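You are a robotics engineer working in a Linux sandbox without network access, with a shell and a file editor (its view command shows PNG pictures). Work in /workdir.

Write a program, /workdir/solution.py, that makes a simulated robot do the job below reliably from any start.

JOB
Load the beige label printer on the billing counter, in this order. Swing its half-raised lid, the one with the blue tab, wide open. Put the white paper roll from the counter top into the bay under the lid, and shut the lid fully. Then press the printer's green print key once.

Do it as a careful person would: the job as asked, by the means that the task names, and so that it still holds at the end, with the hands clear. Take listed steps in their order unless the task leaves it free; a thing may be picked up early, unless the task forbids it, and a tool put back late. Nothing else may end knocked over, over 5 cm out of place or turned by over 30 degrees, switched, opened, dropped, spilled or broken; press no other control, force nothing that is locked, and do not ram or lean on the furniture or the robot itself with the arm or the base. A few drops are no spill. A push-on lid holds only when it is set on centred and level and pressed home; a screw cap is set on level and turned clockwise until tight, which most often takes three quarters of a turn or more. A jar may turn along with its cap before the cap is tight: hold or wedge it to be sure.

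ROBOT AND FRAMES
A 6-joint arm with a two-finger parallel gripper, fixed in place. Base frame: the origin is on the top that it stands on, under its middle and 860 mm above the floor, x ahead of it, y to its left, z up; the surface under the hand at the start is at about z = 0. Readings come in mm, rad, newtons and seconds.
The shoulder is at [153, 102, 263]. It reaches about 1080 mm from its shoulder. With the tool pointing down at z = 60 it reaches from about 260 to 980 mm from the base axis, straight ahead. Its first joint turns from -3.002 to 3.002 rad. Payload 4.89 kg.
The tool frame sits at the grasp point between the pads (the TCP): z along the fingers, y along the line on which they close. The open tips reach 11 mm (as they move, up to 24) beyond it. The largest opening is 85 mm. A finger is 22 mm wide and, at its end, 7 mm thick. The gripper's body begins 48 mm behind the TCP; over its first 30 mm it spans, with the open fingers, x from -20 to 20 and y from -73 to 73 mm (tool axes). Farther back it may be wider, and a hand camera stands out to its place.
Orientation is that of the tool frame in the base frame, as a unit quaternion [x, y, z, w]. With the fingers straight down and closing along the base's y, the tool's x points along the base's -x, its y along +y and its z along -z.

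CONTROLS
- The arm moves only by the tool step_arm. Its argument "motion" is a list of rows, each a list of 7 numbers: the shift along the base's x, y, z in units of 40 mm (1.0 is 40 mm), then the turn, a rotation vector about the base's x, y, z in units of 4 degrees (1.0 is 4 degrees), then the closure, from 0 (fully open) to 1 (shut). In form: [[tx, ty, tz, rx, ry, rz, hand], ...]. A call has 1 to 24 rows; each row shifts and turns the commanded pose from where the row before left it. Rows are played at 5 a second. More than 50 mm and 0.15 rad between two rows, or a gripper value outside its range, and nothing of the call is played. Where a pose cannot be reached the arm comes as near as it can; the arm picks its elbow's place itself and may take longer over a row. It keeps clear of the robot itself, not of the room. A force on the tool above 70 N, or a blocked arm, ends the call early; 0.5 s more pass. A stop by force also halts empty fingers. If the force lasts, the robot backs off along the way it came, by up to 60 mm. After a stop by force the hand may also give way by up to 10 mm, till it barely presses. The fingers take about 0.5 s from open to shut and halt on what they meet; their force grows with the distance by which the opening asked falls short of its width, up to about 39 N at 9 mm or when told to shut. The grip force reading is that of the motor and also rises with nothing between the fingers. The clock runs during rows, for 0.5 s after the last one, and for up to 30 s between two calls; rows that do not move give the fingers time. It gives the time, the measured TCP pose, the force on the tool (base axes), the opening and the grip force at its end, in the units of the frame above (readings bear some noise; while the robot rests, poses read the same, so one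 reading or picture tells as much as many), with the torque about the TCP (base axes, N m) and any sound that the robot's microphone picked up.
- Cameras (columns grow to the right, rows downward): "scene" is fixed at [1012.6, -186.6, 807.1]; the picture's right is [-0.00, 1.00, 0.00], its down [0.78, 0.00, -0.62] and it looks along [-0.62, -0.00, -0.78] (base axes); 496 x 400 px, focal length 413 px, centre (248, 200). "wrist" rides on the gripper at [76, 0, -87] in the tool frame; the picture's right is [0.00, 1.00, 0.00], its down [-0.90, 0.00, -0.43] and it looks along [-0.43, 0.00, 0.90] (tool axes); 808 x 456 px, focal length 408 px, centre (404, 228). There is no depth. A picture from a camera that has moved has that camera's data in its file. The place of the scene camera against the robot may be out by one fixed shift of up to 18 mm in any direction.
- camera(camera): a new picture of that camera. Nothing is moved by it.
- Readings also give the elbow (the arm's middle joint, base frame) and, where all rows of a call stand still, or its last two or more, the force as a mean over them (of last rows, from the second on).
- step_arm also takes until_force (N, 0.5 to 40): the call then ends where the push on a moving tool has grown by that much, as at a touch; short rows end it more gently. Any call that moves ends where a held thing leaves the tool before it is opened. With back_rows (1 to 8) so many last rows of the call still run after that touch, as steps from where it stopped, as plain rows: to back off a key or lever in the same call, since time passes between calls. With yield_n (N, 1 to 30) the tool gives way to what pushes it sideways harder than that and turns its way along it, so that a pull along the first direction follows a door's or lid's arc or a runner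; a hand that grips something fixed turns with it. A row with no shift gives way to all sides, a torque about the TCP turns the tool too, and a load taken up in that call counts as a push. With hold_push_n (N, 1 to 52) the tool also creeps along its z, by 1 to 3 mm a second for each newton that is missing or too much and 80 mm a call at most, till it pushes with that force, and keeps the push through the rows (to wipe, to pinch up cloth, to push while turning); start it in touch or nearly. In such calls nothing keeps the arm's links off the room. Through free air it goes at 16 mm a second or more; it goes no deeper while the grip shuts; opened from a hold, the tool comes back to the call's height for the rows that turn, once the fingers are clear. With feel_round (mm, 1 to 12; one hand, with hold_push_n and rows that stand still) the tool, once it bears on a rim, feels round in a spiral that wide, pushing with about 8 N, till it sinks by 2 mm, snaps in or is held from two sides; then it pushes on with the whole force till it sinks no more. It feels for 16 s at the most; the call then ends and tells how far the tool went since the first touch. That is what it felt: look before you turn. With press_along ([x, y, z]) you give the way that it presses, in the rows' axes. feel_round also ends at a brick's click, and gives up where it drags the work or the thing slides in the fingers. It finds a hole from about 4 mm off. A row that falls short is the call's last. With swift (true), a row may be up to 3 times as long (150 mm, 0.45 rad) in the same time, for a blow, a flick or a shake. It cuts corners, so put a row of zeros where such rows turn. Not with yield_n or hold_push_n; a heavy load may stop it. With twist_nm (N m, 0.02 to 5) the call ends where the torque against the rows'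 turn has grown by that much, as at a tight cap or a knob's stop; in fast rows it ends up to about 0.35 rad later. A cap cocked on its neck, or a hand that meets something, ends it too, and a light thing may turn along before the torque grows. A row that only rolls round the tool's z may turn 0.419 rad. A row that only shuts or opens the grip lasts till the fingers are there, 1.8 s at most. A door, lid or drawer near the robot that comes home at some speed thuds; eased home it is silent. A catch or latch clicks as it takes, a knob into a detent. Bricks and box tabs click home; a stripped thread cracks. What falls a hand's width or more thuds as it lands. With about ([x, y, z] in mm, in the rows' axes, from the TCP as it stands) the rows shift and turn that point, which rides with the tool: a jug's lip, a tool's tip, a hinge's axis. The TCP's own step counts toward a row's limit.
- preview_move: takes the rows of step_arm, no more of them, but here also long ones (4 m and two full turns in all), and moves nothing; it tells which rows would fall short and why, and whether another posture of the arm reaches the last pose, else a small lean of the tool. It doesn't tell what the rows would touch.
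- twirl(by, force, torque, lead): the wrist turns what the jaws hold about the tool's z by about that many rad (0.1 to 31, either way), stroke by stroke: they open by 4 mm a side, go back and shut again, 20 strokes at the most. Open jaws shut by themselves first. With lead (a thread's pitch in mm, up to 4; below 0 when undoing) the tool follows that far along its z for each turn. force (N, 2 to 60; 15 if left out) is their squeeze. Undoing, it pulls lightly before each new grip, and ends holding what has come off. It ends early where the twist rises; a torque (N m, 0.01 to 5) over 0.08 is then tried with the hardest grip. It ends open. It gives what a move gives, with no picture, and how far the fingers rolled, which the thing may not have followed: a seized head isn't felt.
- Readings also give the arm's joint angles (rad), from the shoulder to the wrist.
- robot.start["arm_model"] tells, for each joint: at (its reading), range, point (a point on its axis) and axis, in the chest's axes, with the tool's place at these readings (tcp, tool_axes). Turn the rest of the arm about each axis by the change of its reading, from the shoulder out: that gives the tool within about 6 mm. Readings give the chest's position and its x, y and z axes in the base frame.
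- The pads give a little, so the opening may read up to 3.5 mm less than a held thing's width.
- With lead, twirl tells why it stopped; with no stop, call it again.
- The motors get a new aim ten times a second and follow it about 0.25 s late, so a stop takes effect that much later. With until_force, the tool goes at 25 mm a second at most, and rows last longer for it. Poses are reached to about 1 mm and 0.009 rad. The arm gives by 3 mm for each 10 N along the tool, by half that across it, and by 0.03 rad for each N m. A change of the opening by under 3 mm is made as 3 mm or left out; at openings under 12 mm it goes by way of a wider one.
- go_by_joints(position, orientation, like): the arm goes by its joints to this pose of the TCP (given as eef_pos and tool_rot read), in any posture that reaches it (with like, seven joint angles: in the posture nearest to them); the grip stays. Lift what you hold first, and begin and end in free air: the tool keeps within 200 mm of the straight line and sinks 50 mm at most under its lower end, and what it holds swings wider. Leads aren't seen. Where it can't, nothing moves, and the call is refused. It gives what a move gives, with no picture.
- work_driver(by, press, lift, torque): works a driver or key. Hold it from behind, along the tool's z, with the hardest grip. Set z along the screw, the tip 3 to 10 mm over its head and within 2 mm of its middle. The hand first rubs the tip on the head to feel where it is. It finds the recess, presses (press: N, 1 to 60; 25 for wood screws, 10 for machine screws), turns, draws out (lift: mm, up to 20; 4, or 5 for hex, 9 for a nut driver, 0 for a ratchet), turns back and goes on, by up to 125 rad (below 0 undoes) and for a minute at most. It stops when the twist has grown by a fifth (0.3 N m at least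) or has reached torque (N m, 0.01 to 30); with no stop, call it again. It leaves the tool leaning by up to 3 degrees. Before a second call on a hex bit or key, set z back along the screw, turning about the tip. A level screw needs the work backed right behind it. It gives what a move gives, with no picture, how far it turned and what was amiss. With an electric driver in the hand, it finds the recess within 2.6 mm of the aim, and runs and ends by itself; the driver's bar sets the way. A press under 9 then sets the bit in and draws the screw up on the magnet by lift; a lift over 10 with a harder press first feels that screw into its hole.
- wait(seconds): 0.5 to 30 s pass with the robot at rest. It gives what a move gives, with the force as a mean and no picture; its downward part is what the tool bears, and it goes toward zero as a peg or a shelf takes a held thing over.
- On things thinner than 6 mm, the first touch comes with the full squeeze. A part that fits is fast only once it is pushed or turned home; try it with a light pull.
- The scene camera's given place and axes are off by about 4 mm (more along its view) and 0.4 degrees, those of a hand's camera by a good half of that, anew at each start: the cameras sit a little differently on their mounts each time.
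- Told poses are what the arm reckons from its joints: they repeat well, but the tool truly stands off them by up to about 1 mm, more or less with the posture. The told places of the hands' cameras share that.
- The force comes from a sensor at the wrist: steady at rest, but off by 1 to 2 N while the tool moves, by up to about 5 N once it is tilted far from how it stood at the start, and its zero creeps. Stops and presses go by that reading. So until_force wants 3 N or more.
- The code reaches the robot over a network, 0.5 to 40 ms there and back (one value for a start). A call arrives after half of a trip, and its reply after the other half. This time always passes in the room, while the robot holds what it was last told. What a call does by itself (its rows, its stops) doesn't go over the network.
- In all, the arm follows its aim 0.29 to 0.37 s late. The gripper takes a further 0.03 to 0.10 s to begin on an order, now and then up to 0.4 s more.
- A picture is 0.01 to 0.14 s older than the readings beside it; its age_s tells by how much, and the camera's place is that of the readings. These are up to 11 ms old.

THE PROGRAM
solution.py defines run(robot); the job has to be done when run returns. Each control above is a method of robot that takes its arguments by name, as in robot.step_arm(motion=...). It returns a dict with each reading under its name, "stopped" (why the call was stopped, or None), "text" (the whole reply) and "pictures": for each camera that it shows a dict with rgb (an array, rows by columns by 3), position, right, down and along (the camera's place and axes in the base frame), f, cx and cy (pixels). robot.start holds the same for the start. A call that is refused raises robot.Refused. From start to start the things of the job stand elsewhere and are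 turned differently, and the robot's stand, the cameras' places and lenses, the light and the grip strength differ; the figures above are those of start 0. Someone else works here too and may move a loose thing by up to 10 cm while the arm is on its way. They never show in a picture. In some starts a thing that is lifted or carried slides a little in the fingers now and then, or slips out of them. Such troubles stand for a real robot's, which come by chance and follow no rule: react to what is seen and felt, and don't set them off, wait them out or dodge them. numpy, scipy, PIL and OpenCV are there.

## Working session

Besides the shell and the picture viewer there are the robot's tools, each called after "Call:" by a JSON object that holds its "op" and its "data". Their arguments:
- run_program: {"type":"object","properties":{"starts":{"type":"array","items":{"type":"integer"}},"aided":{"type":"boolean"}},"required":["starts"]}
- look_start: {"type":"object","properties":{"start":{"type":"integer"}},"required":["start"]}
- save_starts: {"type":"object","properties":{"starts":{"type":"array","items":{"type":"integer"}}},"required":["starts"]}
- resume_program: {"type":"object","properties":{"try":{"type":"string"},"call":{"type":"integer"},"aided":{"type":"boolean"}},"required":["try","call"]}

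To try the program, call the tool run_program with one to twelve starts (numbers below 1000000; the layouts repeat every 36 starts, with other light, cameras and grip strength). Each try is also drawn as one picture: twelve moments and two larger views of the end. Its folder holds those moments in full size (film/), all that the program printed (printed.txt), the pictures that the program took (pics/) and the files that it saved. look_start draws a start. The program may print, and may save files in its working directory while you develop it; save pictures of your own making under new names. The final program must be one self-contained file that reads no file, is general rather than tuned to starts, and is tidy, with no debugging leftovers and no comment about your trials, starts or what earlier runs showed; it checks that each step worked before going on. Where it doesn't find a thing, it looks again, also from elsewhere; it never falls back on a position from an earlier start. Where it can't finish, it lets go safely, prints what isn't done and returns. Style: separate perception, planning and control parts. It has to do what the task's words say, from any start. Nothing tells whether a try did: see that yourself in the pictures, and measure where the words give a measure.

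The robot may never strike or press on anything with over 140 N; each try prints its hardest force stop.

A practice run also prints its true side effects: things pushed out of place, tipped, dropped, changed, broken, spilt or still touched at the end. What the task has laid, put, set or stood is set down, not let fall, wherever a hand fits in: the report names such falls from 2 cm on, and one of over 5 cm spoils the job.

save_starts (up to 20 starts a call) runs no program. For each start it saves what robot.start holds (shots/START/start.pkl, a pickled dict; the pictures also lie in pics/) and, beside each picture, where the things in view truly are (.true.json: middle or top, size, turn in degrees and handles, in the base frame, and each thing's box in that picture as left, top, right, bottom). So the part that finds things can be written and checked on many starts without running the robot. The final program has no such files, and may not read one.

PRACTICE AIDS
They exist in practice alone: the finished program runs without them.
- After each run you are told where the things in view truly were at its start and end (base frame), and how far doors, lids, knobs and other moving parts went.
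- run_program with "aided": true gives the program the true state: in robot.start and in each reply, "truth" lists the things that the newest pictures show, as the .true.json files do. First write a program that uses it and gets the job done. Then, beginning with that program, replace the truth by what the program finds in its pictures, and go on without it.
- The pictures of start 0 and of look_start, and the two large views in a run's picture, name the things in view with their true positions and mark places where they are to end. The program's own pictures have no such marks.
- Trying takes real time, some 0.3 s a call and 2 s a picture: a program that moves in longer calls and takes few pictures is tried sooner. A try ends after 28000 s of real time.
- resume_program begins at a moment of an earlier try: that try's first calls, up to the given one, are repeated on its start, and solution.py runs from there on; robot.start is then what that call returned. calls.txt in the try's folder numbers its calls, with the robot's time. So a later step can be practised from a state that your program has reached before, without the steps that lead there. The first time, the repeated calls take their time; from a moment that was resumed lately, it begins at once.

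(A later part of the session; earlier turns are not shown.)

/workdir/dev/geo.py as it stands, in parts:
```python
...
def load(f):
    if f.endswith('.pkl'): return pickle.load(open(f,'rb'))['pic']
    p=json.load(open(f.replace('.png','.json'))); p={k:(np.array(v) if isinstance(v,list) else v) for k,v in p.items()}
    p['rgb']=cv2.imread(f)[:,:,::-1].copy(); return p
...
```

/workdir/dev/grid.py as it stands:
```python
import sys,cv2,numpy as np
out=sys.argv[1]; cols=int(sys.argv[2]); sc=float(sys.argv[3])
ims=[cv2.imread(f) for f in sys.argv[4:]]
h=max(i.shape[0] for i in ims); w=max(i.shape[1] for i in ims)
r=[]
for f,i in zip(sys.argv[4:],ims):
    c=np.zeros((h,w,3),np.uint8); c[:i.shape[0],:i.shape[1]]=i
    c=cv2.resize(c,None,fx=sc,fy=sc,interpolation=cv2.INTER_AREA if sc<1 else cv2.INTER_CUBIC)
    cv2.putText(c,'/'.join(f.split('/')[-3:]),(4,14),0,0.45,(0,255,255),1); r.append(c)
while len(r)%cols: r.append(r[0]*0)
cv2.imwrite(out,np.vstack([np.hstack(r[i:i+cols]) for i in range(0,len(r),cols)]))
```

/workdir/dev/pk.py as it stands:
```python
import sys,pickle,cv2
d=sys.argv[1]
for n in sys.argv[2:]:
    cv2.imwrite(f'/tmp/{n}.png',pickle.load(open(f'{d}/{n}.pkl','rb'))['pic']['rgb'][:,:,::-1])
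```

```bash
cd /workdir; grep probe runs/008_start7/log.txt | cut -c1-80; for s in 7 10 2 5 12; do tail -n 1 runs/008_start$s/log.txt | cut -c30-; done; L=""; for s in 10 2 5 12; do for n in lscene lie0 lie3; do python3 dev/pk.py runs/008_start$s $n; mv /tmp/$n.png /tmp/${s}_$n.png; L="$L /tmp/${s}_$n.png"; done; done; python3 dev/grid.py dev/g.png 3 0.7 $L
```

```text
probe 56 0 [1. 0. 0.] [ 5.4 63.2 56.3] [470.0, -212.0, 43.0]
probe 56 0 [-1. -0. -0.] [-5.7 63.4 56.8] [469.0, -213.0, 43.0]
probe 56 0 [0. 1. 0.] [-0.5 68.3 55.5] [469.0, -212.0, 43.0]
probe 56 0 [-0. -1. -0.] [ 0.6 59.5 56.5] [469.0, -212.0, 43.0]
probe 50 0 [1. 0. 0.] [ 3.1 63.4 49.9] [470.0, -212.0, 43.0]
probe 50 0 [-1. -0. -0.] [-3.5 64.  50. ] [469.0, -213.0, 43.0]
probe 50 0 [0. 1. 0.] [-1.2 67.4 50.2] [468.0, -211.0, 43.0]
probe 50 0 [-0. -1. -0.] [-1.1 61.2 50.3] [468.0, -213.0, 43.0]
probe 56 12 [1. 0. 0.] [ 0.8 63.9 58.6] [468.0, -212.0, 43.0]
probe 56 12 [-1. -0. -0.] [-1.2 63.7 58.4] [468.0, -212.0, 43.0]
probe 56 12 [0. 1. 0.] [ 1.  64.7 57.4] [468.0, -211.0, 43.0]
probe 56 12 [-0. -1. -0.] [ 0.2 54.  57.6] [467.0, -212.0, 43.0]
, 'centre': [304.0, -70.0, 29.0], 'size': [56.0, 56.0, 57.0], 'yaw': -94.0, 'tilt': 0, 'foot_top_z': [0.0, 57.0]}
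, 'centre': [460.0, -124.0, 41.0], 'size': [56.0, 56.0, 57.0], 'yaw': 34.0, 'tilt': 0, 'foot_top_z': [12.0, 69.0]}
, 'centre': [419.0, -329.0, 36.0], 'size': [56.0, 56.0, 57.0], 'yaw': 0.0, 'tilt': 90, 'foot_top_z': [3.0, 69.0]}
, 'centre': [594.0, -183.0, 28.0], 'size': [56.0, 56.0, 57.0], 'yaw': -21.0, 'tilt': 90, 'foot_top_z': [-11.0, 67.0]}
, 'centre': [530.0, 19.0, 28.0], 'size': [56.0, 56.0, 57.0], 'yaw': 121.0, 'tilt': 90, 'foot_top_z': [-2.0, 59.0]}
```

View /workdir/dev/g.png

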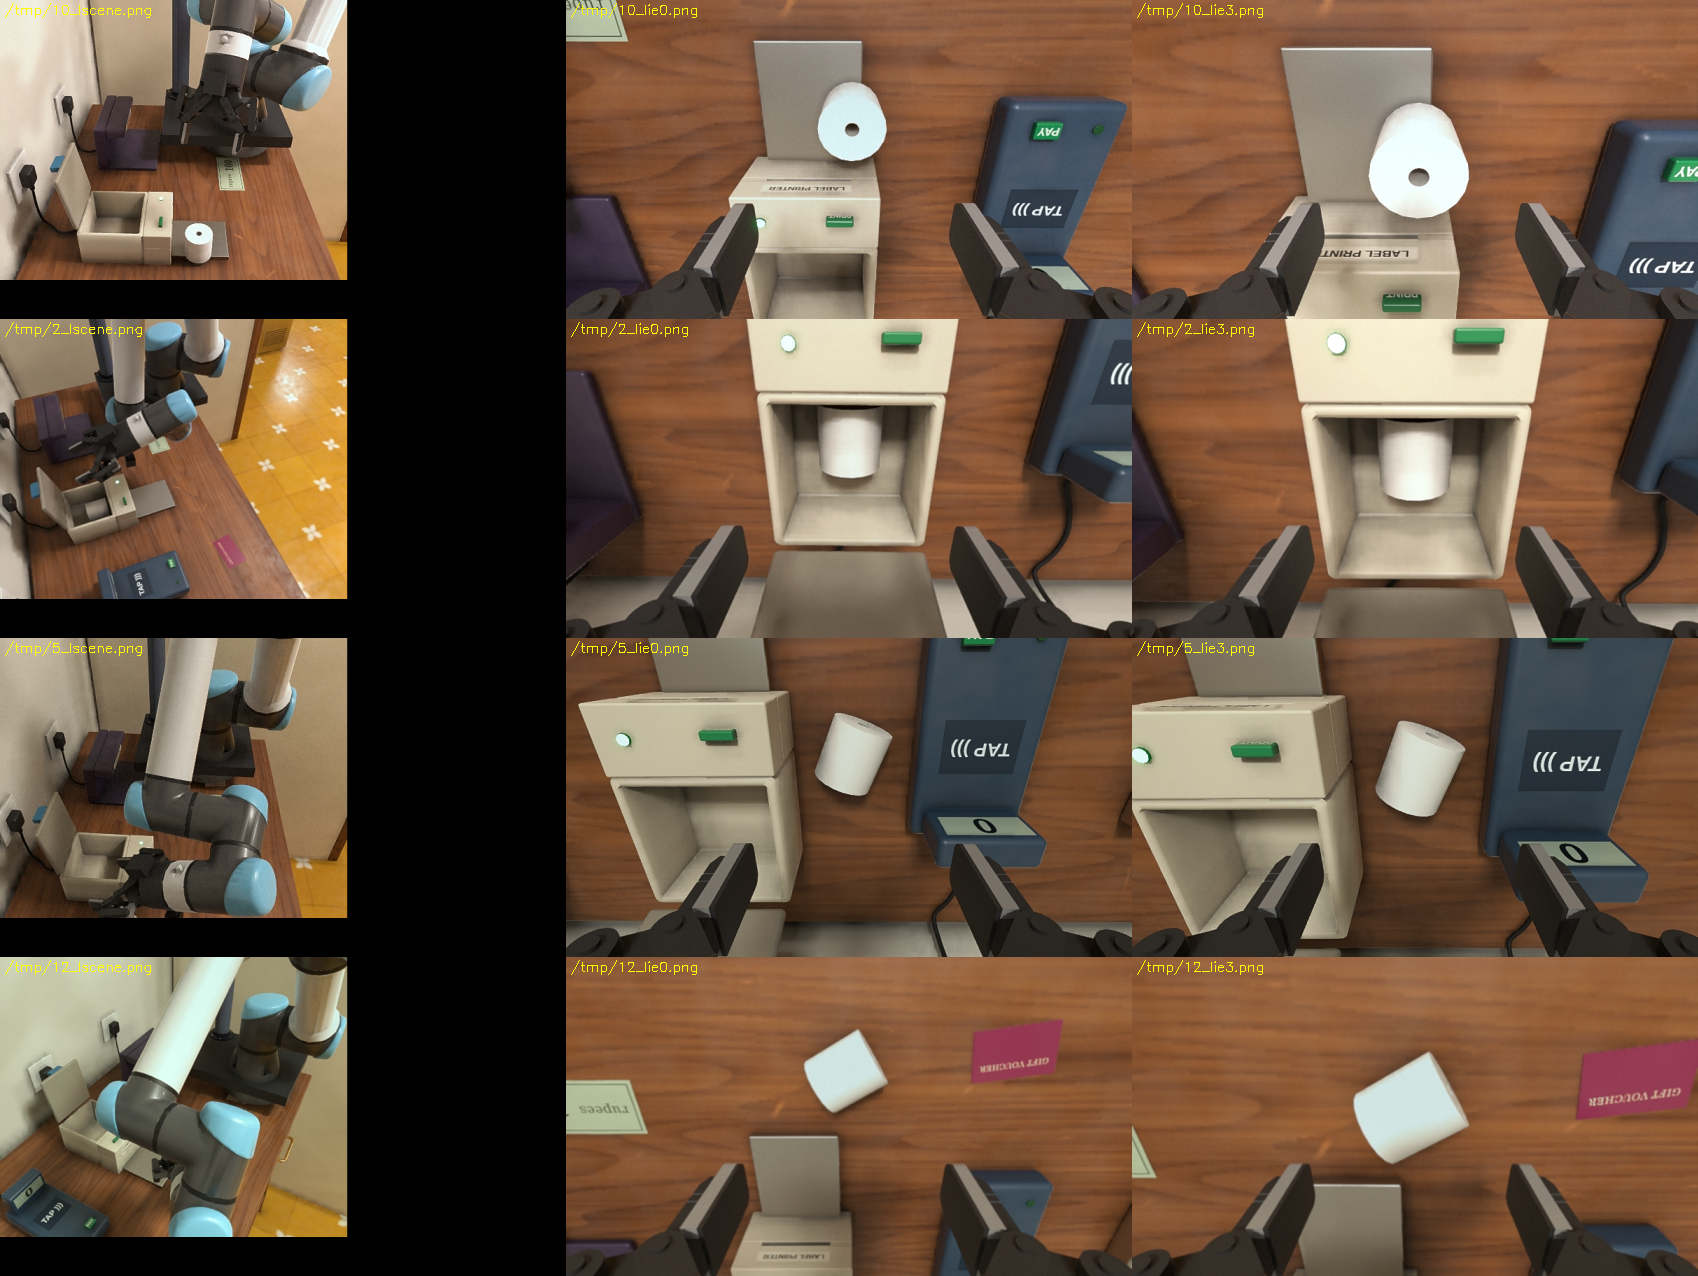

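```bash
cd /workdir; mkdir -p src; cat > src/a_head.py <<'E'
"""Load the label printer: open the lid, set the paper roll in, shut the lid, press the print key.

Lengths are in mm and angles in degrees. The printer's own frame has its origin on the counter under
the middle of the lid's hinge, u along the hinge, v toward the printer's front and z up.
"""
import itertools
from collections import namedtuple

import cv2
import numpy as np
from scipy.spatial.transform import Rotation

UP = np.array([0.0, 0.0, 1.0])


def unit(vectors):
    return vectors / np.maximum(np.linalg.norm(vectors, axis=-1, keepdims=True), 1e-9)


def about_x(degrees):
    c, s = np.cos(np.radians(degrees)), np.sin(np.radians(degrees))
    return np.array([[1.0, 0.0, 0.0], [0.0, c, -s], [0.0, s, c]])


def about_z(degrees):
    c, s = np.cos(np.radians(degrees)), np.sin(np.radians(degrees))
    return np.array([[c, -s, 0.0], [s, c, 0.0], [0.0, 0.0, 1.0]])


def wrap(degrees):
    return (degrees + 180.0) % 360.0 - 180.0


def circle(count):
    angles = np.linspace(0.0, 2.0 * np.pi, count, endpoint=False)
    return np.column_stack([np.cos(angles), np.sin(angles)])


E
cat > src/b_things.py <<'E'
# ======================================================================================================
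# The shapes of the things
# ======================================================================================================

PALE, GREEN, BLUE, WHITE = range(4)  # colour features of a picture

Box = namedtuple("Box", "low high colour on_lid")
Outline = namedtuple("Outline", "handles pixels normals colours")

HINGE_HEIGHT = 92.0
BODY_HEIGHT = 85.0
BAY_MIDDLE = np.array([0.0, 64.0, 8.0])
BAY_HALF_WIDTH = 57.0
LID_HALF_THICKNESS = 4.0
LID_WIDE_OPEN = 100.0
KEY_MIDDLE = np.array([30.0, 162.0, 90.0])
KEY_FRONT = 166.0
KEY_TRAVEL = 3.0
TAB_MIDDLE = np.array([0.0, 120.0, 15.0])  # in the lid's frame
TRAY_HEIGHT = 12.0

FITTINGS = [
    Box((-50, 184, 0), (50, 304, TRAY_HEIGHT), PALE, False),  # tray
    Box((18, 158.5, BODY_HEIGHT), (42, KEY_FRONT, 92), GREEN, False),  # print key
    Box((-63, 1, -3.5), (63, 127, 3.5), PALE, True),  # lid
    Box((-20, 115, 3.5), (20, 125, 24), BLUE, True),  # tab
]
SOLID_PRINTER = FITTINGS + [Box((-65, -1, 0), (65, 184, BODY_HEIGHT), PALE, False)]
HOLLOW_PRINTER = FITTINGS + [
    Box((-65, 121, 0), (65, 184, BODY_HEIGHT), PALE, False),
    Box((-65, -1, 0), (65, 7, BODY_HEIGHT), PALE, False),
    Box((-65, -1, 0), (-57, 129, BODY_HEIGHT), PALE, False),
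    Box((57, -1, 0), (65, 129, BODY_HEIGHT), PALE, False),
]

ROLL_RADIUS = 28.0
ROLL_LENGTH = 57.0
CORE_RADIUS = 6.0


def sample_box_edges(boxes):
    """Points along all edges of the boxes, with their directions and the number of their box."""
    samples = []
    for number, box in enumerate(boxes):
        spacing = 7.0 if box.colour == PALE else 2.5
        corners = np.array(list(itertools.product(*zip(box.low, box.high))), float)
        for a, b in itertools.combinations(corners, 2):
            if np.count_nonzero(a - b) == 1:
                count = max(1, int(np.linalg.norm(b - a) / spacing) - 1)
                samples += [(a + (b - a) * (k + 1) / (count + 1), unit(b - a), number) for k in range(count)]
    return tuple(np.array(column) for column in zip(*samples))


class Printer:
    """The printer at a place: params are the hinge's x and y, the turn about z and the lid's angle."""

    EDGE_POINTS, EDGE_WAYS, EDGE_BOXES = sample_box_edges(SOLID_PRINTER)
    COLOURS = np.array([box.colour for box in SOLID_PRINTER] + [-1])  # box -1 is the background
    ON_LID = np.array([box.on_lid for box in SOLID_PRINTER])[EDGE_BOXES]

    def __init__(self, params):
        self.params = np.array(params, float)
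        x, y, self.yaw, self.lid = self.params
        self.origin = np.array([x, y, 0.0])
        self.axes = about_z(self.yaw)
        self.front = self.axes[:, 1]

    def with_params(self, params):
        return Printer(params)

    def with_lid(self, angle):
        return Printer([*self.params[:3], angle])

    def frame(self, on_lid):
        if on_lid:
            return self.origin + HINGE_HEIGHT * UP, self.axes @ about_x(self.lid)
        return self.origin, self.axes

    def to_base(self, points, on_lid=False):
        origin, axes = self.frame(on_lid)
        return origin + np.asarray(points, float) @ axes.T

    def to_own(self, points, on_lid=False):
        origin, axes = self.frame(on_lid)
        return (np.asarray(points, float) - origin) @ axes

    def holds(self, roll):
        """Whether the roll is down in the bay."""
        offset = self.to_own(roll.middle) - BAY_MIDDLE
        return bool(np.abs(offset[:2]).max() < BAY_HALF_WIDTH - ROLL_RADIUS / 2 and offset[2] < ROLL_LENGTH)

    def cast(self, eye, rays, boxes):
        """For each unit ray, the number of the first box that it meets (or -1) and the distance."""
        first, distance = np.full(len(rays), -1), np.full(len(rays), np.inf)
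        for number, box in enumerate(boxes):
            start, ways = self.to_own(eye, box.on_lid), rays @ self.frame(box.on_lid)[1] + 1e-12
            to_low, to_high = (box.low - start) / ways, (box.high - start) / ways
            enter, leave = np.minimum(to_low, to_high).max(1), np.maximum(to_low, to_high).min(1)
            met = (enter > 0) & (enter <= leave) & (enter < distance)
            first[met], distance[met] = number, enter[met]
        return first, distance

    def hides(self, eye, points, boxes=HOLLOW_PRINTER):
        return self.cast(eye, unit(points - eye), boxes)[1] < np.linalg.norm(points - eye, axis=1) - 1.5

    def clearance(self, points):
        """The least distance of the points from the printer, below 0 if one is inside."""
        least = np.inf
        for box in HOLLOW_PRINTER:
            own = self.to_own(points, box.on_lid)
            beyond = np.maximum(box.low - own, own - box.high)
            distance = np.linalg.norm(np.maximum(beyond, 0), axis=1) + np.minimum(beyond.max(1), 0)
            least = min(least, distance.min())
        return least

    def place(self, handles, shift=0.0):
        points = self.EDGE_POINTS[handles] + shift * self.EDGE_WAYS[handles]
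        return np.where(self.ON_LID[handles, None], self.to_base(points, True), self.to_base(points))

    def outline(self, view):
        """The visible edges at which one colour borders another, with outward normals."""
        handles = np.arange(len(self.EDGE_POINTS))
        points = self.place(handles)
        handles = handles[view.sees(points) & ~self.hides(view.eye, points, SOLID_PRINTER)]
        pixels, boxes = view.project(self.place(handles)), self.EDGE_BOXES[handles]
        normals = unit(view.project(self.place(handles, 1.0)) - pixels)[:, ::-1] * (1, -1)
        ahead = self.cast(view.eye, view.rays(pixels + 0.3 * normals), SOLID_PRINTER)[0]
        behind = self.cast(view.eye, view.rays(pixels - 0.3 * normals), SOLID_PRINTER)[0]
        normals[ahead == boxes] *= -1
        beyond, colours = np.where(ahead == boxes, behind, ahead), self.COLOURS[boxes]
        keep = ((ahead == boxes) != (behind == boxes)) & ((colours != PALE) | (beyond == -1))
        return Outline(handles[keep], pixels[keep], normals[keep], colours[keep])


class Roll:
    """The paper roll, upright or lying: params are its middle and the heading of a lying one's axis."""

    RIMS = np.vstack([np.column_stack([ROLL_RADIUS * circle(36), np.full(36, side * ROLL_LENGTH / 2)])
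                      for side in (-1, 1)])
    OUTLINE_POINTS = 72

    def __init__(self, params, upright, printer):
        self.params = np.array(params, float)
        self.middle, self.heading = self.params[:3], self.params[3]
        self.upright, self.printer = upright, printer
        self.axes = np.eye(3) if upright else about_z(self.heading + 90) @ about_x(90)

    def with_params(self, params):
        return Roll(params, self.upright, self.printer)

    def place(self, handles):
        return self.middle + handles @ self.axes.T

    def hull(self, view):
        """The rim points that span the silhouette, in order, and their pixels."""
        pixels = view.project(self.place(self.RIMS))
        order = cv2.convexHull(pixels.astype(np.float32), returnPoints=False)[:, 0]
        return self.RIMS[order], pixels[order]

    def outline(self, view):
        """Evenly spread points of the silhouette that the printer does not hide, with outward normals."""
        corners, pixels = self.hull(view)
        sides = np.roll(pixels, -1, axis=0) - pixels
        ends = np.concatenate([[0.0], np.cumsum(np.linalg.norm(sides, axis=1))])
        spots = np.interp(np.linspace(0, ends[-1], self.OUTLINE_POINTS, endpoint=False), ends, np.arange(len(ends)))
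        side = spots.astype(int)
        handles = corners[side] + (spots - side)[:, None] * (np.roll(corners, -1, axis=0) - corners)[side]
        normals, points = unit(sides[side])[:, ::-1] * (1, -1), self.place(handles)
        keep = view.sees(points) & ~self.printer.hides(view.eye, points + 6.0 * UP)
        return Outline(handles[keep], view.project(points[keep]), normals[keep], np.full(keep.sum(), WHITE))


E
cat > src/c_perception.py <<'E'
# ======================================================================================================
# Perception
# ======================================================================================================

Sighting = namedtuple("Sighting", "thing quality")

EDGE_CONTRAST = np.array([0.07, 0.10, 0.10, 0.06])  # least step across an edge, for each colour feature
FULL_CONTRAST = np.array([0.30, 0.40, 0.50, 0.50])
PRINTER_SEEN = 0.55  # least quality at which a fit counts
ROLL_SEEN = 0.60
SEARCH_RADIUS = (180.0, 1000.0)  # about the base axis


class View:
    """A picture with its camera's geometry.

    The colour features are logarithms, so that their differences depend on neither the brightness nor
    the colour cast of the camera.
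    """

    def __init__(self, picture):
        self.eye = np.array(picture["position"], float)
        self.axes = np.array([picture["right"], picture["down"], picture["along"]], float)
        self.focal = float(picture["f"])
        self.centre = np.array([picture["cx"], picture["cy"]], float) - 0.5
        rgb = cv2.GaussianBlur(np.asarray(picture["rgb"], np.float32), (0, 0), 0.7)
        red, green, blue = np.moveaxis(np.log(rgb + 10.0), 2, 0)
        self.features = np.stack([(green + blue) / 2 - red, green - (2 * red + blue) / 3, blue - red, blue])
        self.size = np.array(rgb.shape[1::-1])

    def project(self, points):
        own = (points - self.eye) @ self.axes.T
        return self.centre + self.focal * own[..., :2] / np.maximum(own[..., 2:], 1.0)

    def sees(self, points):
        pixels = self.project(points)
        return np.all((pixels > 3) & (pixels < self.size - 4), axis=-1) & ((points - self.eye) @ self.axes[2] > 20)

    def rays(self, pixels):
        return unit((pixels - self.centre) / self.focal @ self.axes[:2] + self.axes[2])

    def on_level(self, pixels, height):
        """Where the pixels' rays meet the level plane at this height."""
        rays = self.rays(pixels)
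        return self.eye + rays * ((height - self.eye[2]) / np.minimum(rays[..., 2:], -1e-3))

    def pixels_per_mm(self, points):
        return self.focal / np.maximum((points - self.eye) @ self.axes[2], 20.0)

    def sample(self, colours, pixels):
        """The colour features at these pixels, interpolated."""
        pixels = np.clip(pixels, 0, self.size - 1.001)
        whole = pixels.astype(int)
        (x, y), (dx, dy), f = np.moveaxis(whole, -1, 0), np.moveaxis(pixels - whole, -1, 0), self.features
        return ((f[colours, y, x] * (1 - dx) + f[colours, y, x + 1] * dx) * (1 - dy)
                + (f[colours, y + 1, x] * (1 - dx) + f[colours, y + 1, x + 1] * dx) * dy)

    def find_edges(self, outline, reach):
        """How far along each normal the feature falls most, in pixels, and whether that is a clear edge."""
        steps = np.arange(-np.ceil(reach) - 1.5, np.ceil(reach) + 1.6, 0.5)
        lines = outline.pixels[:, None] + steps[:, None] * outline.normals[:, None]
        along = outline.normals[:, None, ::-1] * (1, -1)
        profile = np.mean([self.sample(outline.colours[:, None], lines + k * along) for k in (-1.5, 0, 1.5)], axis=0)
        fall, steps = profile[:, :-6] - profile[:, 6:], steps[3:-3]
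        best = np.argmax(fall * (1 - 0.3 * (steps / steps[-1]) ** 2), axis=1)
        clear = (fall[np.arange(len(best)), best] > EDGE_CONTRAST[outline.colours]) & (np.abs(steps[best]) < steps[-1])
        return steps[best], clear

    def spots(self, colour, count):
        """The pixels of the small spots that stand out most in a colour feature."""
        feature = self.features[colour]
        width = int(self.size[0] / 22)
        contrast = cv2.GaussianBlur(feature, (0, 0), width / 16) - cv2.blur(feature, (2 * width, 2 * width))
        peaks = (contrast == cv2.dilate(contrast, np.ones((width, width)))) & (contrast > 0.15)
        found = []
        for y, x in sorted(np.argwhere(peaks), key=lambda peak: -contrast[tuple(peak)])[:count]:
            labels = cv2.connectedComponents((contrast > 0.6 * contrast[y, x]).astype(np.uint8))[1]
            found.append(np.argwhere(labels == labels[y, x]).mean(0)[::-1])
        return found


def fit_outline(thing, view, reaches, spread):
    """Move a thing till its outline lies on the picture's edges.

    reaches are how far, in mm, edges are sought in each round; spread is how unsure each param is.
    """
    prior, stiffness = thing.params, 1.0 / np.square(spread)
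    for reach in reaches:
        outline = thing.outline(view)
        if len(outline.pixels) < 12:
            break
        reach = max(2.5, reach * np.median(view.pixels_per_mm(thing.place(outline.handles))))
        offsets, clear = view.find_edges(outline, reach)
        nudged = [view.project(thing.with_params(thing.params + nudge).place(outline.handles)) for nudge in np.eye(4)]
        slopes = np.sum((np.array(nudged) - outline.pixels) * outline.normals, axis=2).T
        step = np.zeros(4)
        for width in (reach, reach / 2, reach / 4):
            weights = clear / (1 + ((offsets - slopes @ step) / max(width, 1.0)) ** 2) ** 2 / 4
            step = np.linalg.solve(slopes.T @ (weights[:, None] * slopes) + np.diag(stiffness),
                                   slopes.T @ (weights * offsets) + stiffness * (prior - thing.params))
        thing = thing.with_params(thing.params + step)
    return thing


def outline_support(thing, view, slack):
    """The outline, and which of its points lie within slack mm of an edge of the picture."""
    outline = thing.outline(view)
    if len(outline.pixels) < 12:
        return outline, np.zeros(len(outline.pixels), bool)
    slack = max(1.0, slack * np.median(view.pixels_per_mm(thing.place(outline.handles))))
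    offsets, clear = view.find_edges(outline, slack + 3.0)
    return outline, clear & (np.abs(offsets) <= slack)


def mean_by_colour(values, colours, weights):
    """A weighted mean in which each colour counts with its weight however many points it has."""
    seen = [colour for colour in weights if np.count_nonzero(colours == colour) > 3]
    if PALE not in seen or len(seen) < 2:
        return 0.0
    return sum(weights[c] * values[colours == c].mean() for c in seen) / sum(weights[c] for c in seen)


def printer_likeness(printer, view):
    """A rough measure, forgiving of a few mm, of how well the colours on both sides of the outline fit."""
    outline = printer.outline(view)
    depth = np.where(outline.colours == PALE, 8.0, 3.0) * view.pixels_per_mm(printer.place(outline.handles))
    across = depth[:, None] * outline.normals
    fall = view.sample(outline.colours, outline.pixels - across) - view.sample(outline.colours, outline.pixels + across)
    return mean_by_colour(np.clip(fall / FULL_CONTRAST[outline.colours], -1, 1), outline.colours,
                          {PALE: 2.0, GREEN: 1.0, BLUE: 1.0})


def track_printer(view, guess):
    """The printer near where it is believed to be, with the lid at any angle."""
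    printer = max((guess.with_lid(angle) for angle in np.arange(0.0, LID_WIDE_OPEN + 1, 2.5)),
                  key=lambda candidate: printer_likeness(candidate, view))
    printer = fit_outline(printer, view, (14, 10, 7, 4, 3, 3), (30.0, 30.0, 10.0, 10.0))
    outline, supported = outline_support(printer, view, 2.0)
    return Sighting(printer, mean_by_colour(supported, outline.colours, {PALE: 2.0, GREEN: 1.0, BLUE: 1.0}))


def find_printer(view, lid):
    """The printer anywhere in the picture: it is tried at all turns about each green or blue spot."""
    model = Printer([0.0, 0.0, 0.0, lid])
    guesses = []
    for colour, anchor in ((GREEN, KEY_MIDDLE), (BLUE, model.to_base(TAB_MIDDLE, on_lid=True))):
        for pixel in view.spots(colour, 5):
            point = view.on_level(pixel, anchor[2])
            if SEARCH_RADIUS[0] < np.linalg.norm(point[:2]) < SEARCH_RADIUS[1]:
                turns = [Printer([*(point - about_z(yaw) @ anchor)[:2], yaw, lid]) for yaw in range(-180, 180, 6)]
                guesses.append(max(((printer_likeness(p, view), p) for p in turns), key=lambda pair: pair[0]))
    guesses.sort(key=lambda pair: -pair[0])
    sightings = [track_printer(view, guess) for _, guess in guesses[:3]]
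    return max(sightings, key=lambda sighting: sighting.quality, default=Sighting(None, 0.0))


def white_spots(view, near, radius, count):
    """The middles of roll-sized white spots, as pixels, within a radius of a place."""
    step = int(view.size[0] / 130)
    pixels = np.moveaxis(np.mgrid[:view.size[1]:step, :view.size[0]:step][::-1], 0, -1).astype(float)
    points = view.on_level(pixels, ROLL_LENGTH / 2)
    size = (ROLL_RADIUS * view.pixels_per_mm(points))[..., None, None]
    inner = pixels[..., None, :] + size * np.vstack([0.4 * circle(6), 0.8 * circle(10)])
    outer = pixels[..., None, :] + size * 1.6 * circle(14)
    inner_white, outer_white = view.sample(WHITE, inner), view.sample(WHITE, outer)
    contrast = (np.quantile(inner_white, 0.2, axis=-1) + inner_white.mean(-1)
                - np.quantile(outer_white, 0.7, axis=-1) - outer_white.mean(-1)) / 2
    from_base = np.linalg.norm(points[..., :2], axis=-1)
    contrast[(np.linalg.norm((points - near)[..., :2], axis=-1) > radius) | (from_base < SEARCH_RADIUS[0])
             | (from_base > SEARCH_RADIUS[1]) | (np.median(view.sample(PALE, inner), axis=-1) < -0.35)] = -np.inf
    found = []
    while len(found) < count and contrast.max() > 0.0:
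        best = np.unravel_index(np.argmax(contrast), contrast.shape)
        found.append(pixels[best])
        contrast[np.linalg.norm(pixels - pixels[best], axis=-1) < 1.3 * size[best].item()] = -np.inf
    return found


def roll_quality(roll, view):
    """How well the picture bears out the roll's silhouette, its plain paper and, if upright, its core."""
    outline, supported = outline_support(roll, view, 1.2)
    quality = supported.sum() / max(len(supported), 0.7 * Roll.OUTLINE_POINTS)
    if roll.upright:
        top = roll.middle + ROLL_LENGTH / 2 * UP
        rings = [top + radius * np.column_stack([circle(16), np.zeros(16)]) for radius in (2.5, 13.0, 22.0)]
        core, *paper = (view.sample(WHITE, view.project(ring)) for ring in rings)
        core_shows = np.clip((np.quantile(paper, 0.15) - core.mean()) / 0.25, 0, 1)
        return 0.75 * quality + 0.45 * core_shows - 0.15
    strips = roll.place(np.array([[(across, np.sqrt(ROLL_RADIUS ** 2 - across ** 2), along)
                                   for along in np.linspace(-22, 22, 30)] for across in np.linspace(-16, 16, 9)]))
    roughness = np.abs(np.diff(view.sample(WHITE, view.project(strips)), axis=1)).mean()
    return quality - np.clip(20 * (roughness - 0.015), 0, 0.5)


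def fit_roll(view, pixel, printer):
    """The upright or lying roll that best explains a white spot."""
    sightings = []
    for support in (0.0, BODY_HEIGHT / 2, BODY_HEIGHT):
        middle = view.on_level(pixel, support + ROLL_LENGTH / 2)
        for upright, heading in [(True, 0.0)] + [(False, heading) for heading in range(0, 180, 30)]:
            roll = fit_outline(Roll([*middle, heading], upright, printer), view, (14, 9, 5, 3), (30.0, 30.0, 4.0, 30.0))
            height = roll.middle[2] - ROLL_LENGTH / 2
            if -10.0 < height < BODY_HEIGHT + 15.0:
                sightings.append(Sighting(roll, roll_quality(roll, view) - 0.001 * support))
        if any(sighting.quality > 0.85 for sighting in sightings):
            break
    return max(sightings, key=lambda sighting: sighting.quality, default=Sighting(None, 0.0))


def find_rolls(view, printer, near=np.zeros(3), radius=np.inf):
    """All that looks like the roll within a radius of a place, the best first."""
    sightings = [fit_roll(view, pixel, printer) for pixel in white_spots(view, near, radius, 5)]
    return sorted((s for s in sightings if s.quality >= ROLL_SEEN), key=lambda sighting: -sighting.quality)


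E
cat > dev/common.py <<'E'
import sys,glob,pickle,json,time,numpy as np,cv2
exec(''.join(open(f'/workdir/src/{n}.py').read() for n in('a_head','b_things','c_perception')))
def tprinter(T):
    l=T.get('label printer lid')
    if not l: return None
    return Printer([l['pivot'][0],l['pivot'][1],np.degrees(np.arctan2(l['axis'][1],l['axis'][0])),l['now']])
def shot(s,cam):
    d=pickle.load(open(f'/workdir/shots/{s}/start.pkl','rb')); T={}
    for c in('scene','wrist'):
        for t in json.load(open(f'/workdir/shots/{s}/pics/000_{c}.true.json'))['things']: T[t['name']]=t
    return d['pictures'][cam],T
def snap(f):
    d=pickle.load(open(f,'rb')); return d['pic'],{t['name']:t for t in d['truth']}
def overlay(pic,things,sc=2):
    v=View(pic); im=cv2.resize(pic['rgb'][:,:,::-1],None,fx=sc,fy=sc,interpolation=cv2.INTER_CUBIC)
    for t in things:
        o,s=outline_support(t,v,2.0 if isinstance(t,Printer) else 1.2)
        for p,k in zip(o.pixels,s): cv2.circle(im,tuple(((p+.5)*sc).astype(int).tolist()),1,(0,255,0) if k else (0,0,255),-1)
    return im
E
cat > dev/t1.py <<'E'
exec(open('/workdir/dev/common.py').read())
for s in range(26):
    pic,T=shot(s,'scene'); v=View(pic); t=time.time(); p=find_printer(v,30.); t1=time.time(); P=tprinter(T)
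    R=find_rolls(v,p.thing or P); t2=time.time()
    e=p.thing.params-P.params; e[2]=wrap(e[2])
    print(s,e.round(1),round(p.quality,2),[(r.thing.upright,(r.thing.middle-T['thermal paper roll']['centre']).round().tolist(),round(float(r.quality),2)) for r in R],round(t1-t,1),round(t2-t1,1))
E
python3 dev/t1.py
```

```text
0 [-4.6 -5.2  0.  -0.7] 0.88 [(True, [-7.0, -6.0, -0.0], 1.03), (False, [-467.0, 7.0, -0.0], 0.9), (False, [-919.0, -152.0, -0.0], 0.81), (False, [-290.0, -162.0, 85.0], 0.67), (False, [-481.0, 2.0, 42.0], 0.64)] 1.0 0.5
1 [ 17.2 -16.5  -0.4  -1.5] 0.9 [(False, [-479.0, -155.0, -0.0], 0.92), (False, [-341.0, -324.0, 42.0], 0.65)] 1.1 0.5
2 [-0.3  9.6  0.2  0.2] 0.86 [(True, [-4.0, 9.0, -0.0], 0.89), (False, [-470.0, -166.0, -1.0], 0.67), (False, [-297.0, -341.0, 85.0], 0.65)] 1.1 0.5
3 [-0.5 13.9  0.2  0.1] 0.87 [(True, [-0.0, 13.0, -1.0], 0.98), (False, [-444.0, -568.0, -1.0], 0.64), (False, [75.0, -258.0, 42.0], 0.63)] 1.1 0.5
4 [ 9.3 -0.8 -0.9 -1.8] 0.58 [(True, [12.0, -5.0, -1.0], 1.01), (False, [-877.0, -140.0, -0.0], 0.83), (False, [-151.0, -91.0, -0.0], 0.63)] 1.0 0.5
5 [ 5.1 -9.9 -1.  -1.2] 0.72 [(True, [10.0, -12.0, -1.0], 1.0), (False, [-103.0, -90.0, 0.0], 0.84), (False, [36.0, -261.0, 42.0], 0.63)] 1.0 0.5
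6 [-0.9 -1.8  0.2  0.3] 0.9 [(True, [-1.0, -1.0, -1.0], 1.02)] 1.1 0.5
7 [ 6.  -6.8 -0.7 -0.6] 0.87 [(True, [8.0, -9.0, -0.0], 1.0), (False, [-157.0, -116.0, 42.0], 0.67)] 1.0 0.5
8 [-1.1 -2.7  0.1 -0.3] 0.9 [(True, [-1.0, -3.0, -1.0], 0.95), (False, [-496.0, -45.0, -0.0], 0.68), (False, [-387.0, -212.0, -1.0], 0.67)] 1.0 0.5
9 [ 7.9 -2.3 -0.4 -0. ] 0.63 [(True, [6.0, -6.0, -1.0], 0.99), (False, [-230.0, -171.0, -1.0], 0.76), (False, [-1006.0, 0.0, 84.0], 0.65)] 1.0 0.5
10 [ 3.2 -4.6 -0.3  0. ] 0.81 [(True, [3.0, -6.0, -1.0], 1.01), (False, [-1056.0, 71.0, 41.0], 0.68), (False, [-1152.0, 408.0, -2.0], 0.61)] 1.0 0.6
11 [10.4 -5.  -0.5 -1. ] 0.82 [(True, [11.0, -6.0, -1.0], 1.05), (False, [-276.0, 71.0, 43.0], 0.87)] 1.0 0.5
12 [-17.9  -8.3  -0.1  -0.2] 0.83 [(True, [-16.0, -7.0, 1.0], 1.04)] 1.0 0.5
13 [1.9 2.5 0.7 0.8] 0.97 [(True, [4.0, 4.0, 0.0], 1.05), (False, [-311.0, -155.0, -1.0], 0.75), (False, [-395.0, 14.0, 42.0], 0.72), (False, [-457.0, 14.0, 42.0], 0.63)] 1.1 0.5
14 [-10.2  12.9  -0.   -0.1] 0.82 [(True, [-11.0, 11.0, -0.0], 0.97)] 1.1 0.6
15 [10.5 -5.2 -0.5 -0.4] 0.68 [(True, [8.0, -7.0, -1.0], 1.0), (False, [-68.0, -257.0, 85.0], 0.61)] 1.1 0.5
16 [-7.9 -4.1 -0.5 -0.9] 0.77 [(True, [-5.0, -7.0, -0.0], 1.01), (False, [-708.0, -95.0, -1.0], 0.68), (False, [-104.0, -97.0, -0.0], 0.64)] 1.0 0.5
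17 [ 1.4 -4.5  0.1 -1. ] 0.7 [(True, [-2.0, -6.0, -1.0], 1.01), (False, [-241.0, -80.0, -1.0], 0.6)] 1.0 0.6
18 [-12.   10.7  -0.1  -0.5] 0.86 [(True, [-12.0, 10.0, -0.0], 1.05), (False, [-318.0, -79.0, -1.0], 0.62)] 1.1 0.6
19 [-8.5  3.5  0.2 -0.3] 0.84 [(True, [-9.0, 4.0, -0.0], 1.0), (False, [284.0, 140.0, -1.0], 0.75)] 1.1 0.6
20 [ 6.8 18.1 -0.2 -0.1] 0.82 [(True, [6.0, 15.0, -0.0], 1.04)] 1.1 0.6
21 [-10.5  -5.6  -0.1   0.1] 0.76 [(True, [-9.0, -7.0, -0.0], 1.01), (False, [211.0, -136.0, 42.0], 0.61)] 1.1 0.5
22 [17.7  2.7 -0.  -0.1] 0.91 [(True, [17.0, 2.0, -0.0], 1.0), (False, [-193.0, -206.0, -1.0], 0.71), (False, [-927.0, -671.0, -1.0], 0.64)] 1.0 0.6
23 [-7.6 -8.2 -0.7 -1.4] 0.66 [(True, [-5.0, -10.0, -1.0], 0.99), (False, [-119.0, -137.0, 43.0], 0.74), (False, [-15.0, -314.0, 42.0], 0.71)] 1.1 0.6
24 [-0.2 -5.2 -0.6 -0.5] 0.66 [(True, [3.0, -7.0, -0.0], 1.0), (False, [-53.0, -134.0, 0.0], 0.82)] 0.9 0.6
25 [ 8.1  3.5 -0.1 -1. ] 0.84 [(True, [9.0, 5.0, 0.0], 0.98), (False, [-167.0, -79.0, 1.0], 0.74), (False, [465.0, 4.0, -1.0], 0.67)] 1.1 0.6
```

```bash
cd /workdir && ls && ls src dev && cat src/a_head.py src/b_things.py
```

```text
dev
pics
runs
shots
solution.py
src
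start0
dev:
common.py
e1.py
e2.py
e3.py
e4.py
e5.py
e6.py
ehead.py
fitbox.py
g.png
geo.py
grid.py
lib.py
lst.py
m_s0.png
m_s1.png
m_s2.png
m_w0.png
m_w1.png
m_w2.png
mont.py
ov.py
pk.py
short.py
t1.py

src:
a_head.py
b_things.py
c_perception.py
"""Load the label printer: open the lid, set the paper roll in, shut the lid, press the print key.

Lengths are in mm and angles in degrees. The printer's own frame has its origin on the counter under
the middle of the lid's hinge, u along the hinge, v toward the printer's front and z up.
"""
import itertools
from collections import namedtuple

import cv2
import numpy as np
from scipy.spatial.transform import Rotation

UP = np.array([0.0, 0.0, 1.0])


def unit(vectors):
    return vectors / np.maximum(np.linalg.norm(vectors, axis=-1, keepdims=True), 1e-9)


def about_x(degrees):
    c, s = np.cos(np.radians(degrees)), np.sin(np.radians(degrees))
    return np.array([[1.0, 0.0, 0.0], [0.0, c, -s], [0.0, s, c]])


def about_z(degrees):
    c, s = np.cos(np.radians(degrees)), np.sin(np.radians(degrees))
    return np.array([[c, -s, 0.0], [s, c, 0.0], [0.0, 0.0, 1.0]])


def wrap(degrees):
    return (degrees + 180.0) % 360.0 - 180.0


def circle(count):
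    angles = np.linspace(0.0, 2.0 * np.pi, count, endpoint=False)
    return np.column_stack([np.cos(angles), np.sin(angles)])


# ======================================================================================================
# The shapes of the things
# ======================================================================================================

PALE, GREEN, BLUE, WHITE = range(4)  # colour features of a picture

Box = namedtuple("Box", "low high colour on_lid")
Outline = namedtuple("Outline", "handles pixels normals colours")

HINGE_HEIGHT = 92.0
BODY_HEIGHT = 85.0
BAY_MIDDLE = np.array([0.0, 64.0, 8.0])
BAY_HALF_WIDTH = 57.0
LID_HALF_THICKNESS = 4.0
LID_WIDE_OPEN = 100.0
KEY_MIDDLE = np.array([30.0, 162.0, 90.0])
KEY_FRONT = 166.0
KEY_TRAVEL = 3.0
TAB_MIDDLE = np.array([0.0, 120.0, 15.0])  # in the lid's frame
TRAY_HEIGHT = 12.0

FITTINGS = [
    Box((-50, 184, 0), (50, 304, TRAY_HEIGHT), PALE, False),  # tray
    Box((18, 158.5, BODY_HEIGHT), (42, KEY_FRONT, 92), GREEN, False),  # print key
    Box((-63, 1, -3.5), (63, 127, 3.5), PALE, True),  # lid
    Box((-20, 115, 3.5), (20, 125, 24), BLUE, True),  # tab
]
SOLID_PRINTER = FITTINGS + [Box((-65, -1, 0), (65, 184, BODY_HEIGHT), PALE, False)]
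HOLLOW_PRINTER = FITTINGS + [
    Box((-65, 121, 0), (65, 184, BODY_HEIGHT), PALE, False),
    Box((-65, -1, 0), (65, 7, BODY_HEIGHT), PALE, False),
    Box((-65, -1, 0), (-57, 129, BODY_HEIGHT), PALE, False),
    Box((57, -1, 0), (65, 129, BODY_HEIGHT), PALE, False),
]

ROLL_RADIUS = 28.0
ROLL_LENGTH = 57.0
CORE_RADIUS = 6.0


def sample_box_edges(boxes):
    """Points along all edges of the boxes, with their directions and the number of their box."""
    samples = []
    for number, box in enumerate(boxes):
        spacing = 7.0 if box.colour == PALE else 2.5
        corners = np.array(list(itertools.product(*zip(box.low, box.high))), float)
        for a, b in itertools.combinations(corners, 2):
            if np.count_nonzero(a - b) == 1:
                count = max(1, int(np.linalg.norm(b - a) / spacing) - 1)
                samples += [(a + (b - a) * (k + 1) / (count + 1), unit(b - a), number) for k in range(count)]
    return tuple(np.array(column) for column in zip(*samples))


class Printer:
    """The printer at a place: params are the hinge's x and y, the turn about z and the lid's angle."""

    EDGE_POINTS, EDGE_WAYS, EDGE_BOXES = sample_box_edges(SOLID_PRINTER)
    COLOURS = np.array([box.colour for box in SOLID_PRINTER] + [-1])  # box -1 is the background
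    ON_LID = np.array([box.on_lid for box in SOLID_PRINTER])[EDGE_BOXES]

    def __init__(self, params):
        self.params = np.array(params, float)
        x, y, self.yaw, self.lid = self.params
        self.origin = np.array([x, y, 0.0])
        self.axes = about_z(self.yaw)
        self.front = self.axes[:, 1]

    def with_params(self, params):
        return Printer(params)

    def with_lid(self, angle):
        return Printer([*self.params[:3], angle])

    def frame(self, on_lid):
        if on_lid:
            return self.origin + HINGE_HEIGHT * UP, self.axes @ about_x(self.lid)
        return self.origin, self.axes

    def to_base(self, points, on_lid=False):
        origin, axes = self.frame(on_lid)
        return origin + np.asarray(points, float) @ axes.T

    def to_own(self, points, on_lid=False):
        origin, axes = self.frame(on_lid)
        return (np.asarray(points, float) - origin) @ axes

    def holds(self, roll):
        """Whether the roll is down in the bay."""
        offset = self.to_own(roll.middle) - BAY_MIDDLE
        return bool(np.abs(offset[:2]).max() < BAY_HALF_WIDTH - ROLL_RADIUS / 2 and offset[2] < ROLL_LENGTH)

    def cast(self, eye, rays, boxes):
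        """For each unit ray, the number of the first box that it meets (or -1) and the distance."""
        first, distance = np.full(len(rays), -1), np.full(len(rays), np.inf)
        for number, box in enumerate(boxes):
            start, ways = self.to_own(eye, box.on_lid), rays @ self.frame(box.on_lid)[1] + 1e-12
            to_low, to_high = (box.low - start) / ways, (box.high - start) / ways
            enter, leave = np.minimum(to_low, to_high).max(1), np.maximum(to_low, to_high).min(1)
            met = (enter > 0) & (enter <= leave) & (enter < distance)
            first[met], distance[met] = number, enter[met]
        return first, distance

    def hides(self, eye, points, boxes=HOLLOW_PRINTER):
        return self.cast(eye, unit(points - eye), boxes)[1] < np.linalg.norm(points - eye, axis=1) - 1.5

    def clearance(self, points):
        """The least distance of the points from the printer, below 0 if one is inside."""
        least = np.inf
        for box in HOLLOW_PRINTER:
            own = self.to_own(points, box.on_lid)
            beyond = np.maximum(box.low - own, own - box.high)
            distance = np.linalg.norm(np.maximum(beyond, 0), axis=1) + np.minimum(beyond.max(1), 0)
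            least = min(least, distance.min())
        return least

    def place(self, handles, shift=0.0):
        points = self.EDGE_POINTS[handles] + shift * self.EDGE_WAYS[handles]
        return np.where(self.ON_LID[handles, None], self.to_base(points, True), self.to_base(points))

    def outline(self, view):
        """The visible edges at which one colour borders another, with outward normals."""
        handles = np.arange(len(self.EDGE_POINTS))
        points = self.place(handles)
        handles = handles[view.sees(points) & ~self.hides(view.eye, points, SOLID_PRINTER)]
        pixels, boxes = view.project(self.place(handles)), self.EDGE_BOXES[handles]
        normals = unit(view.project(self.place(handles, 1.0)) - pixels)[:, ::-1] * (1, -1)
        ahead = self.cast(view.eye, view.rays(pixels + 0.3 * normals), SOLID_PRINTER)[0]
        behind = self.cast(view.eye, view.rays(pixels - 0.3 * normals), SOLID_PRINTER)[0]
        normals[ahead == boxes] *= -1
        beyond, colours = np.where(ahead == boxes, behind, ahead), self.COLOURS[boxes]
        keep = ((ahead == boxes) != (behind == boxes)) & ((colours != PALE) | (beyond == -1))
        return Outline(handles[keep], pixels[keep], normals[keep], colours[keep])


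class Roll:
    """The paper roll, upright or lying: params are its middle and the heading of a lying one's axis."""

    RIMS = np.vstack([np.column_stack([ROLL_RADIUS * circle(36), np.full(36, side * ROLL_LENGTH / 2)])
                      for side in (-1, 1)])
    OUTLINE_POINTS = 72

    def __init__(self, params, upright, printer):
        self.params = np.array(params, float)
        self.middle, self.heading = self.params[:3], self.params[3]
        self.upright, self.printer = upright, printer
        self.axes = np.eye(3) if upright else about_z(self.heading + 90) @ about_x(90)

    def with_params(self, params):
        return Roll(params, self.upright, self.printer)

    def place(self, handles):
        return self.middle + handles @ self.axes.T

    def hull(self, view):
        """The rim points that span the silhouette, in order, and their pixels."""
        pixels = view.project(self.place(self.RIMS))
        order = cv2.convexHull(pixels.astype(np.float32), returnPoints=False)[:, 0]
        return self.RIMS[order], pixels[order]

    def outline(self, view):
        """Evenly spread points of the silhouette that the printer does not hide, with outward normals."""
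        corners, pixels = self.hull(view)
        sides = np.roll(pixels, -1, axis=0) - pixels
        ends = np.concatenate([[0.0], np.cumsum(np.linalg.norm(sides, axis=1))])
        spots = np.interp(np.linspace(0, ends[-1], self.OUTLINE_POINTS, endpoint=False), ends, np.arange(len(ends)))
        side = spots.astype(int)
        handles = corners[side] + (spots - side)[:, None] * (np.roll(corners, -1, axis=0) - corners)[side]
        normals, points = unit(sides[side])[:, ::-1] * (1, -1), self.place(handles)
        keep = view.sees(points) & ~self.printer.hides(view.eye, points + 6.0 * UP)
        return Outline(handles[keep], view.project(points[keep]), normals[keep], np.full(keep.sum(), WHITE))
```

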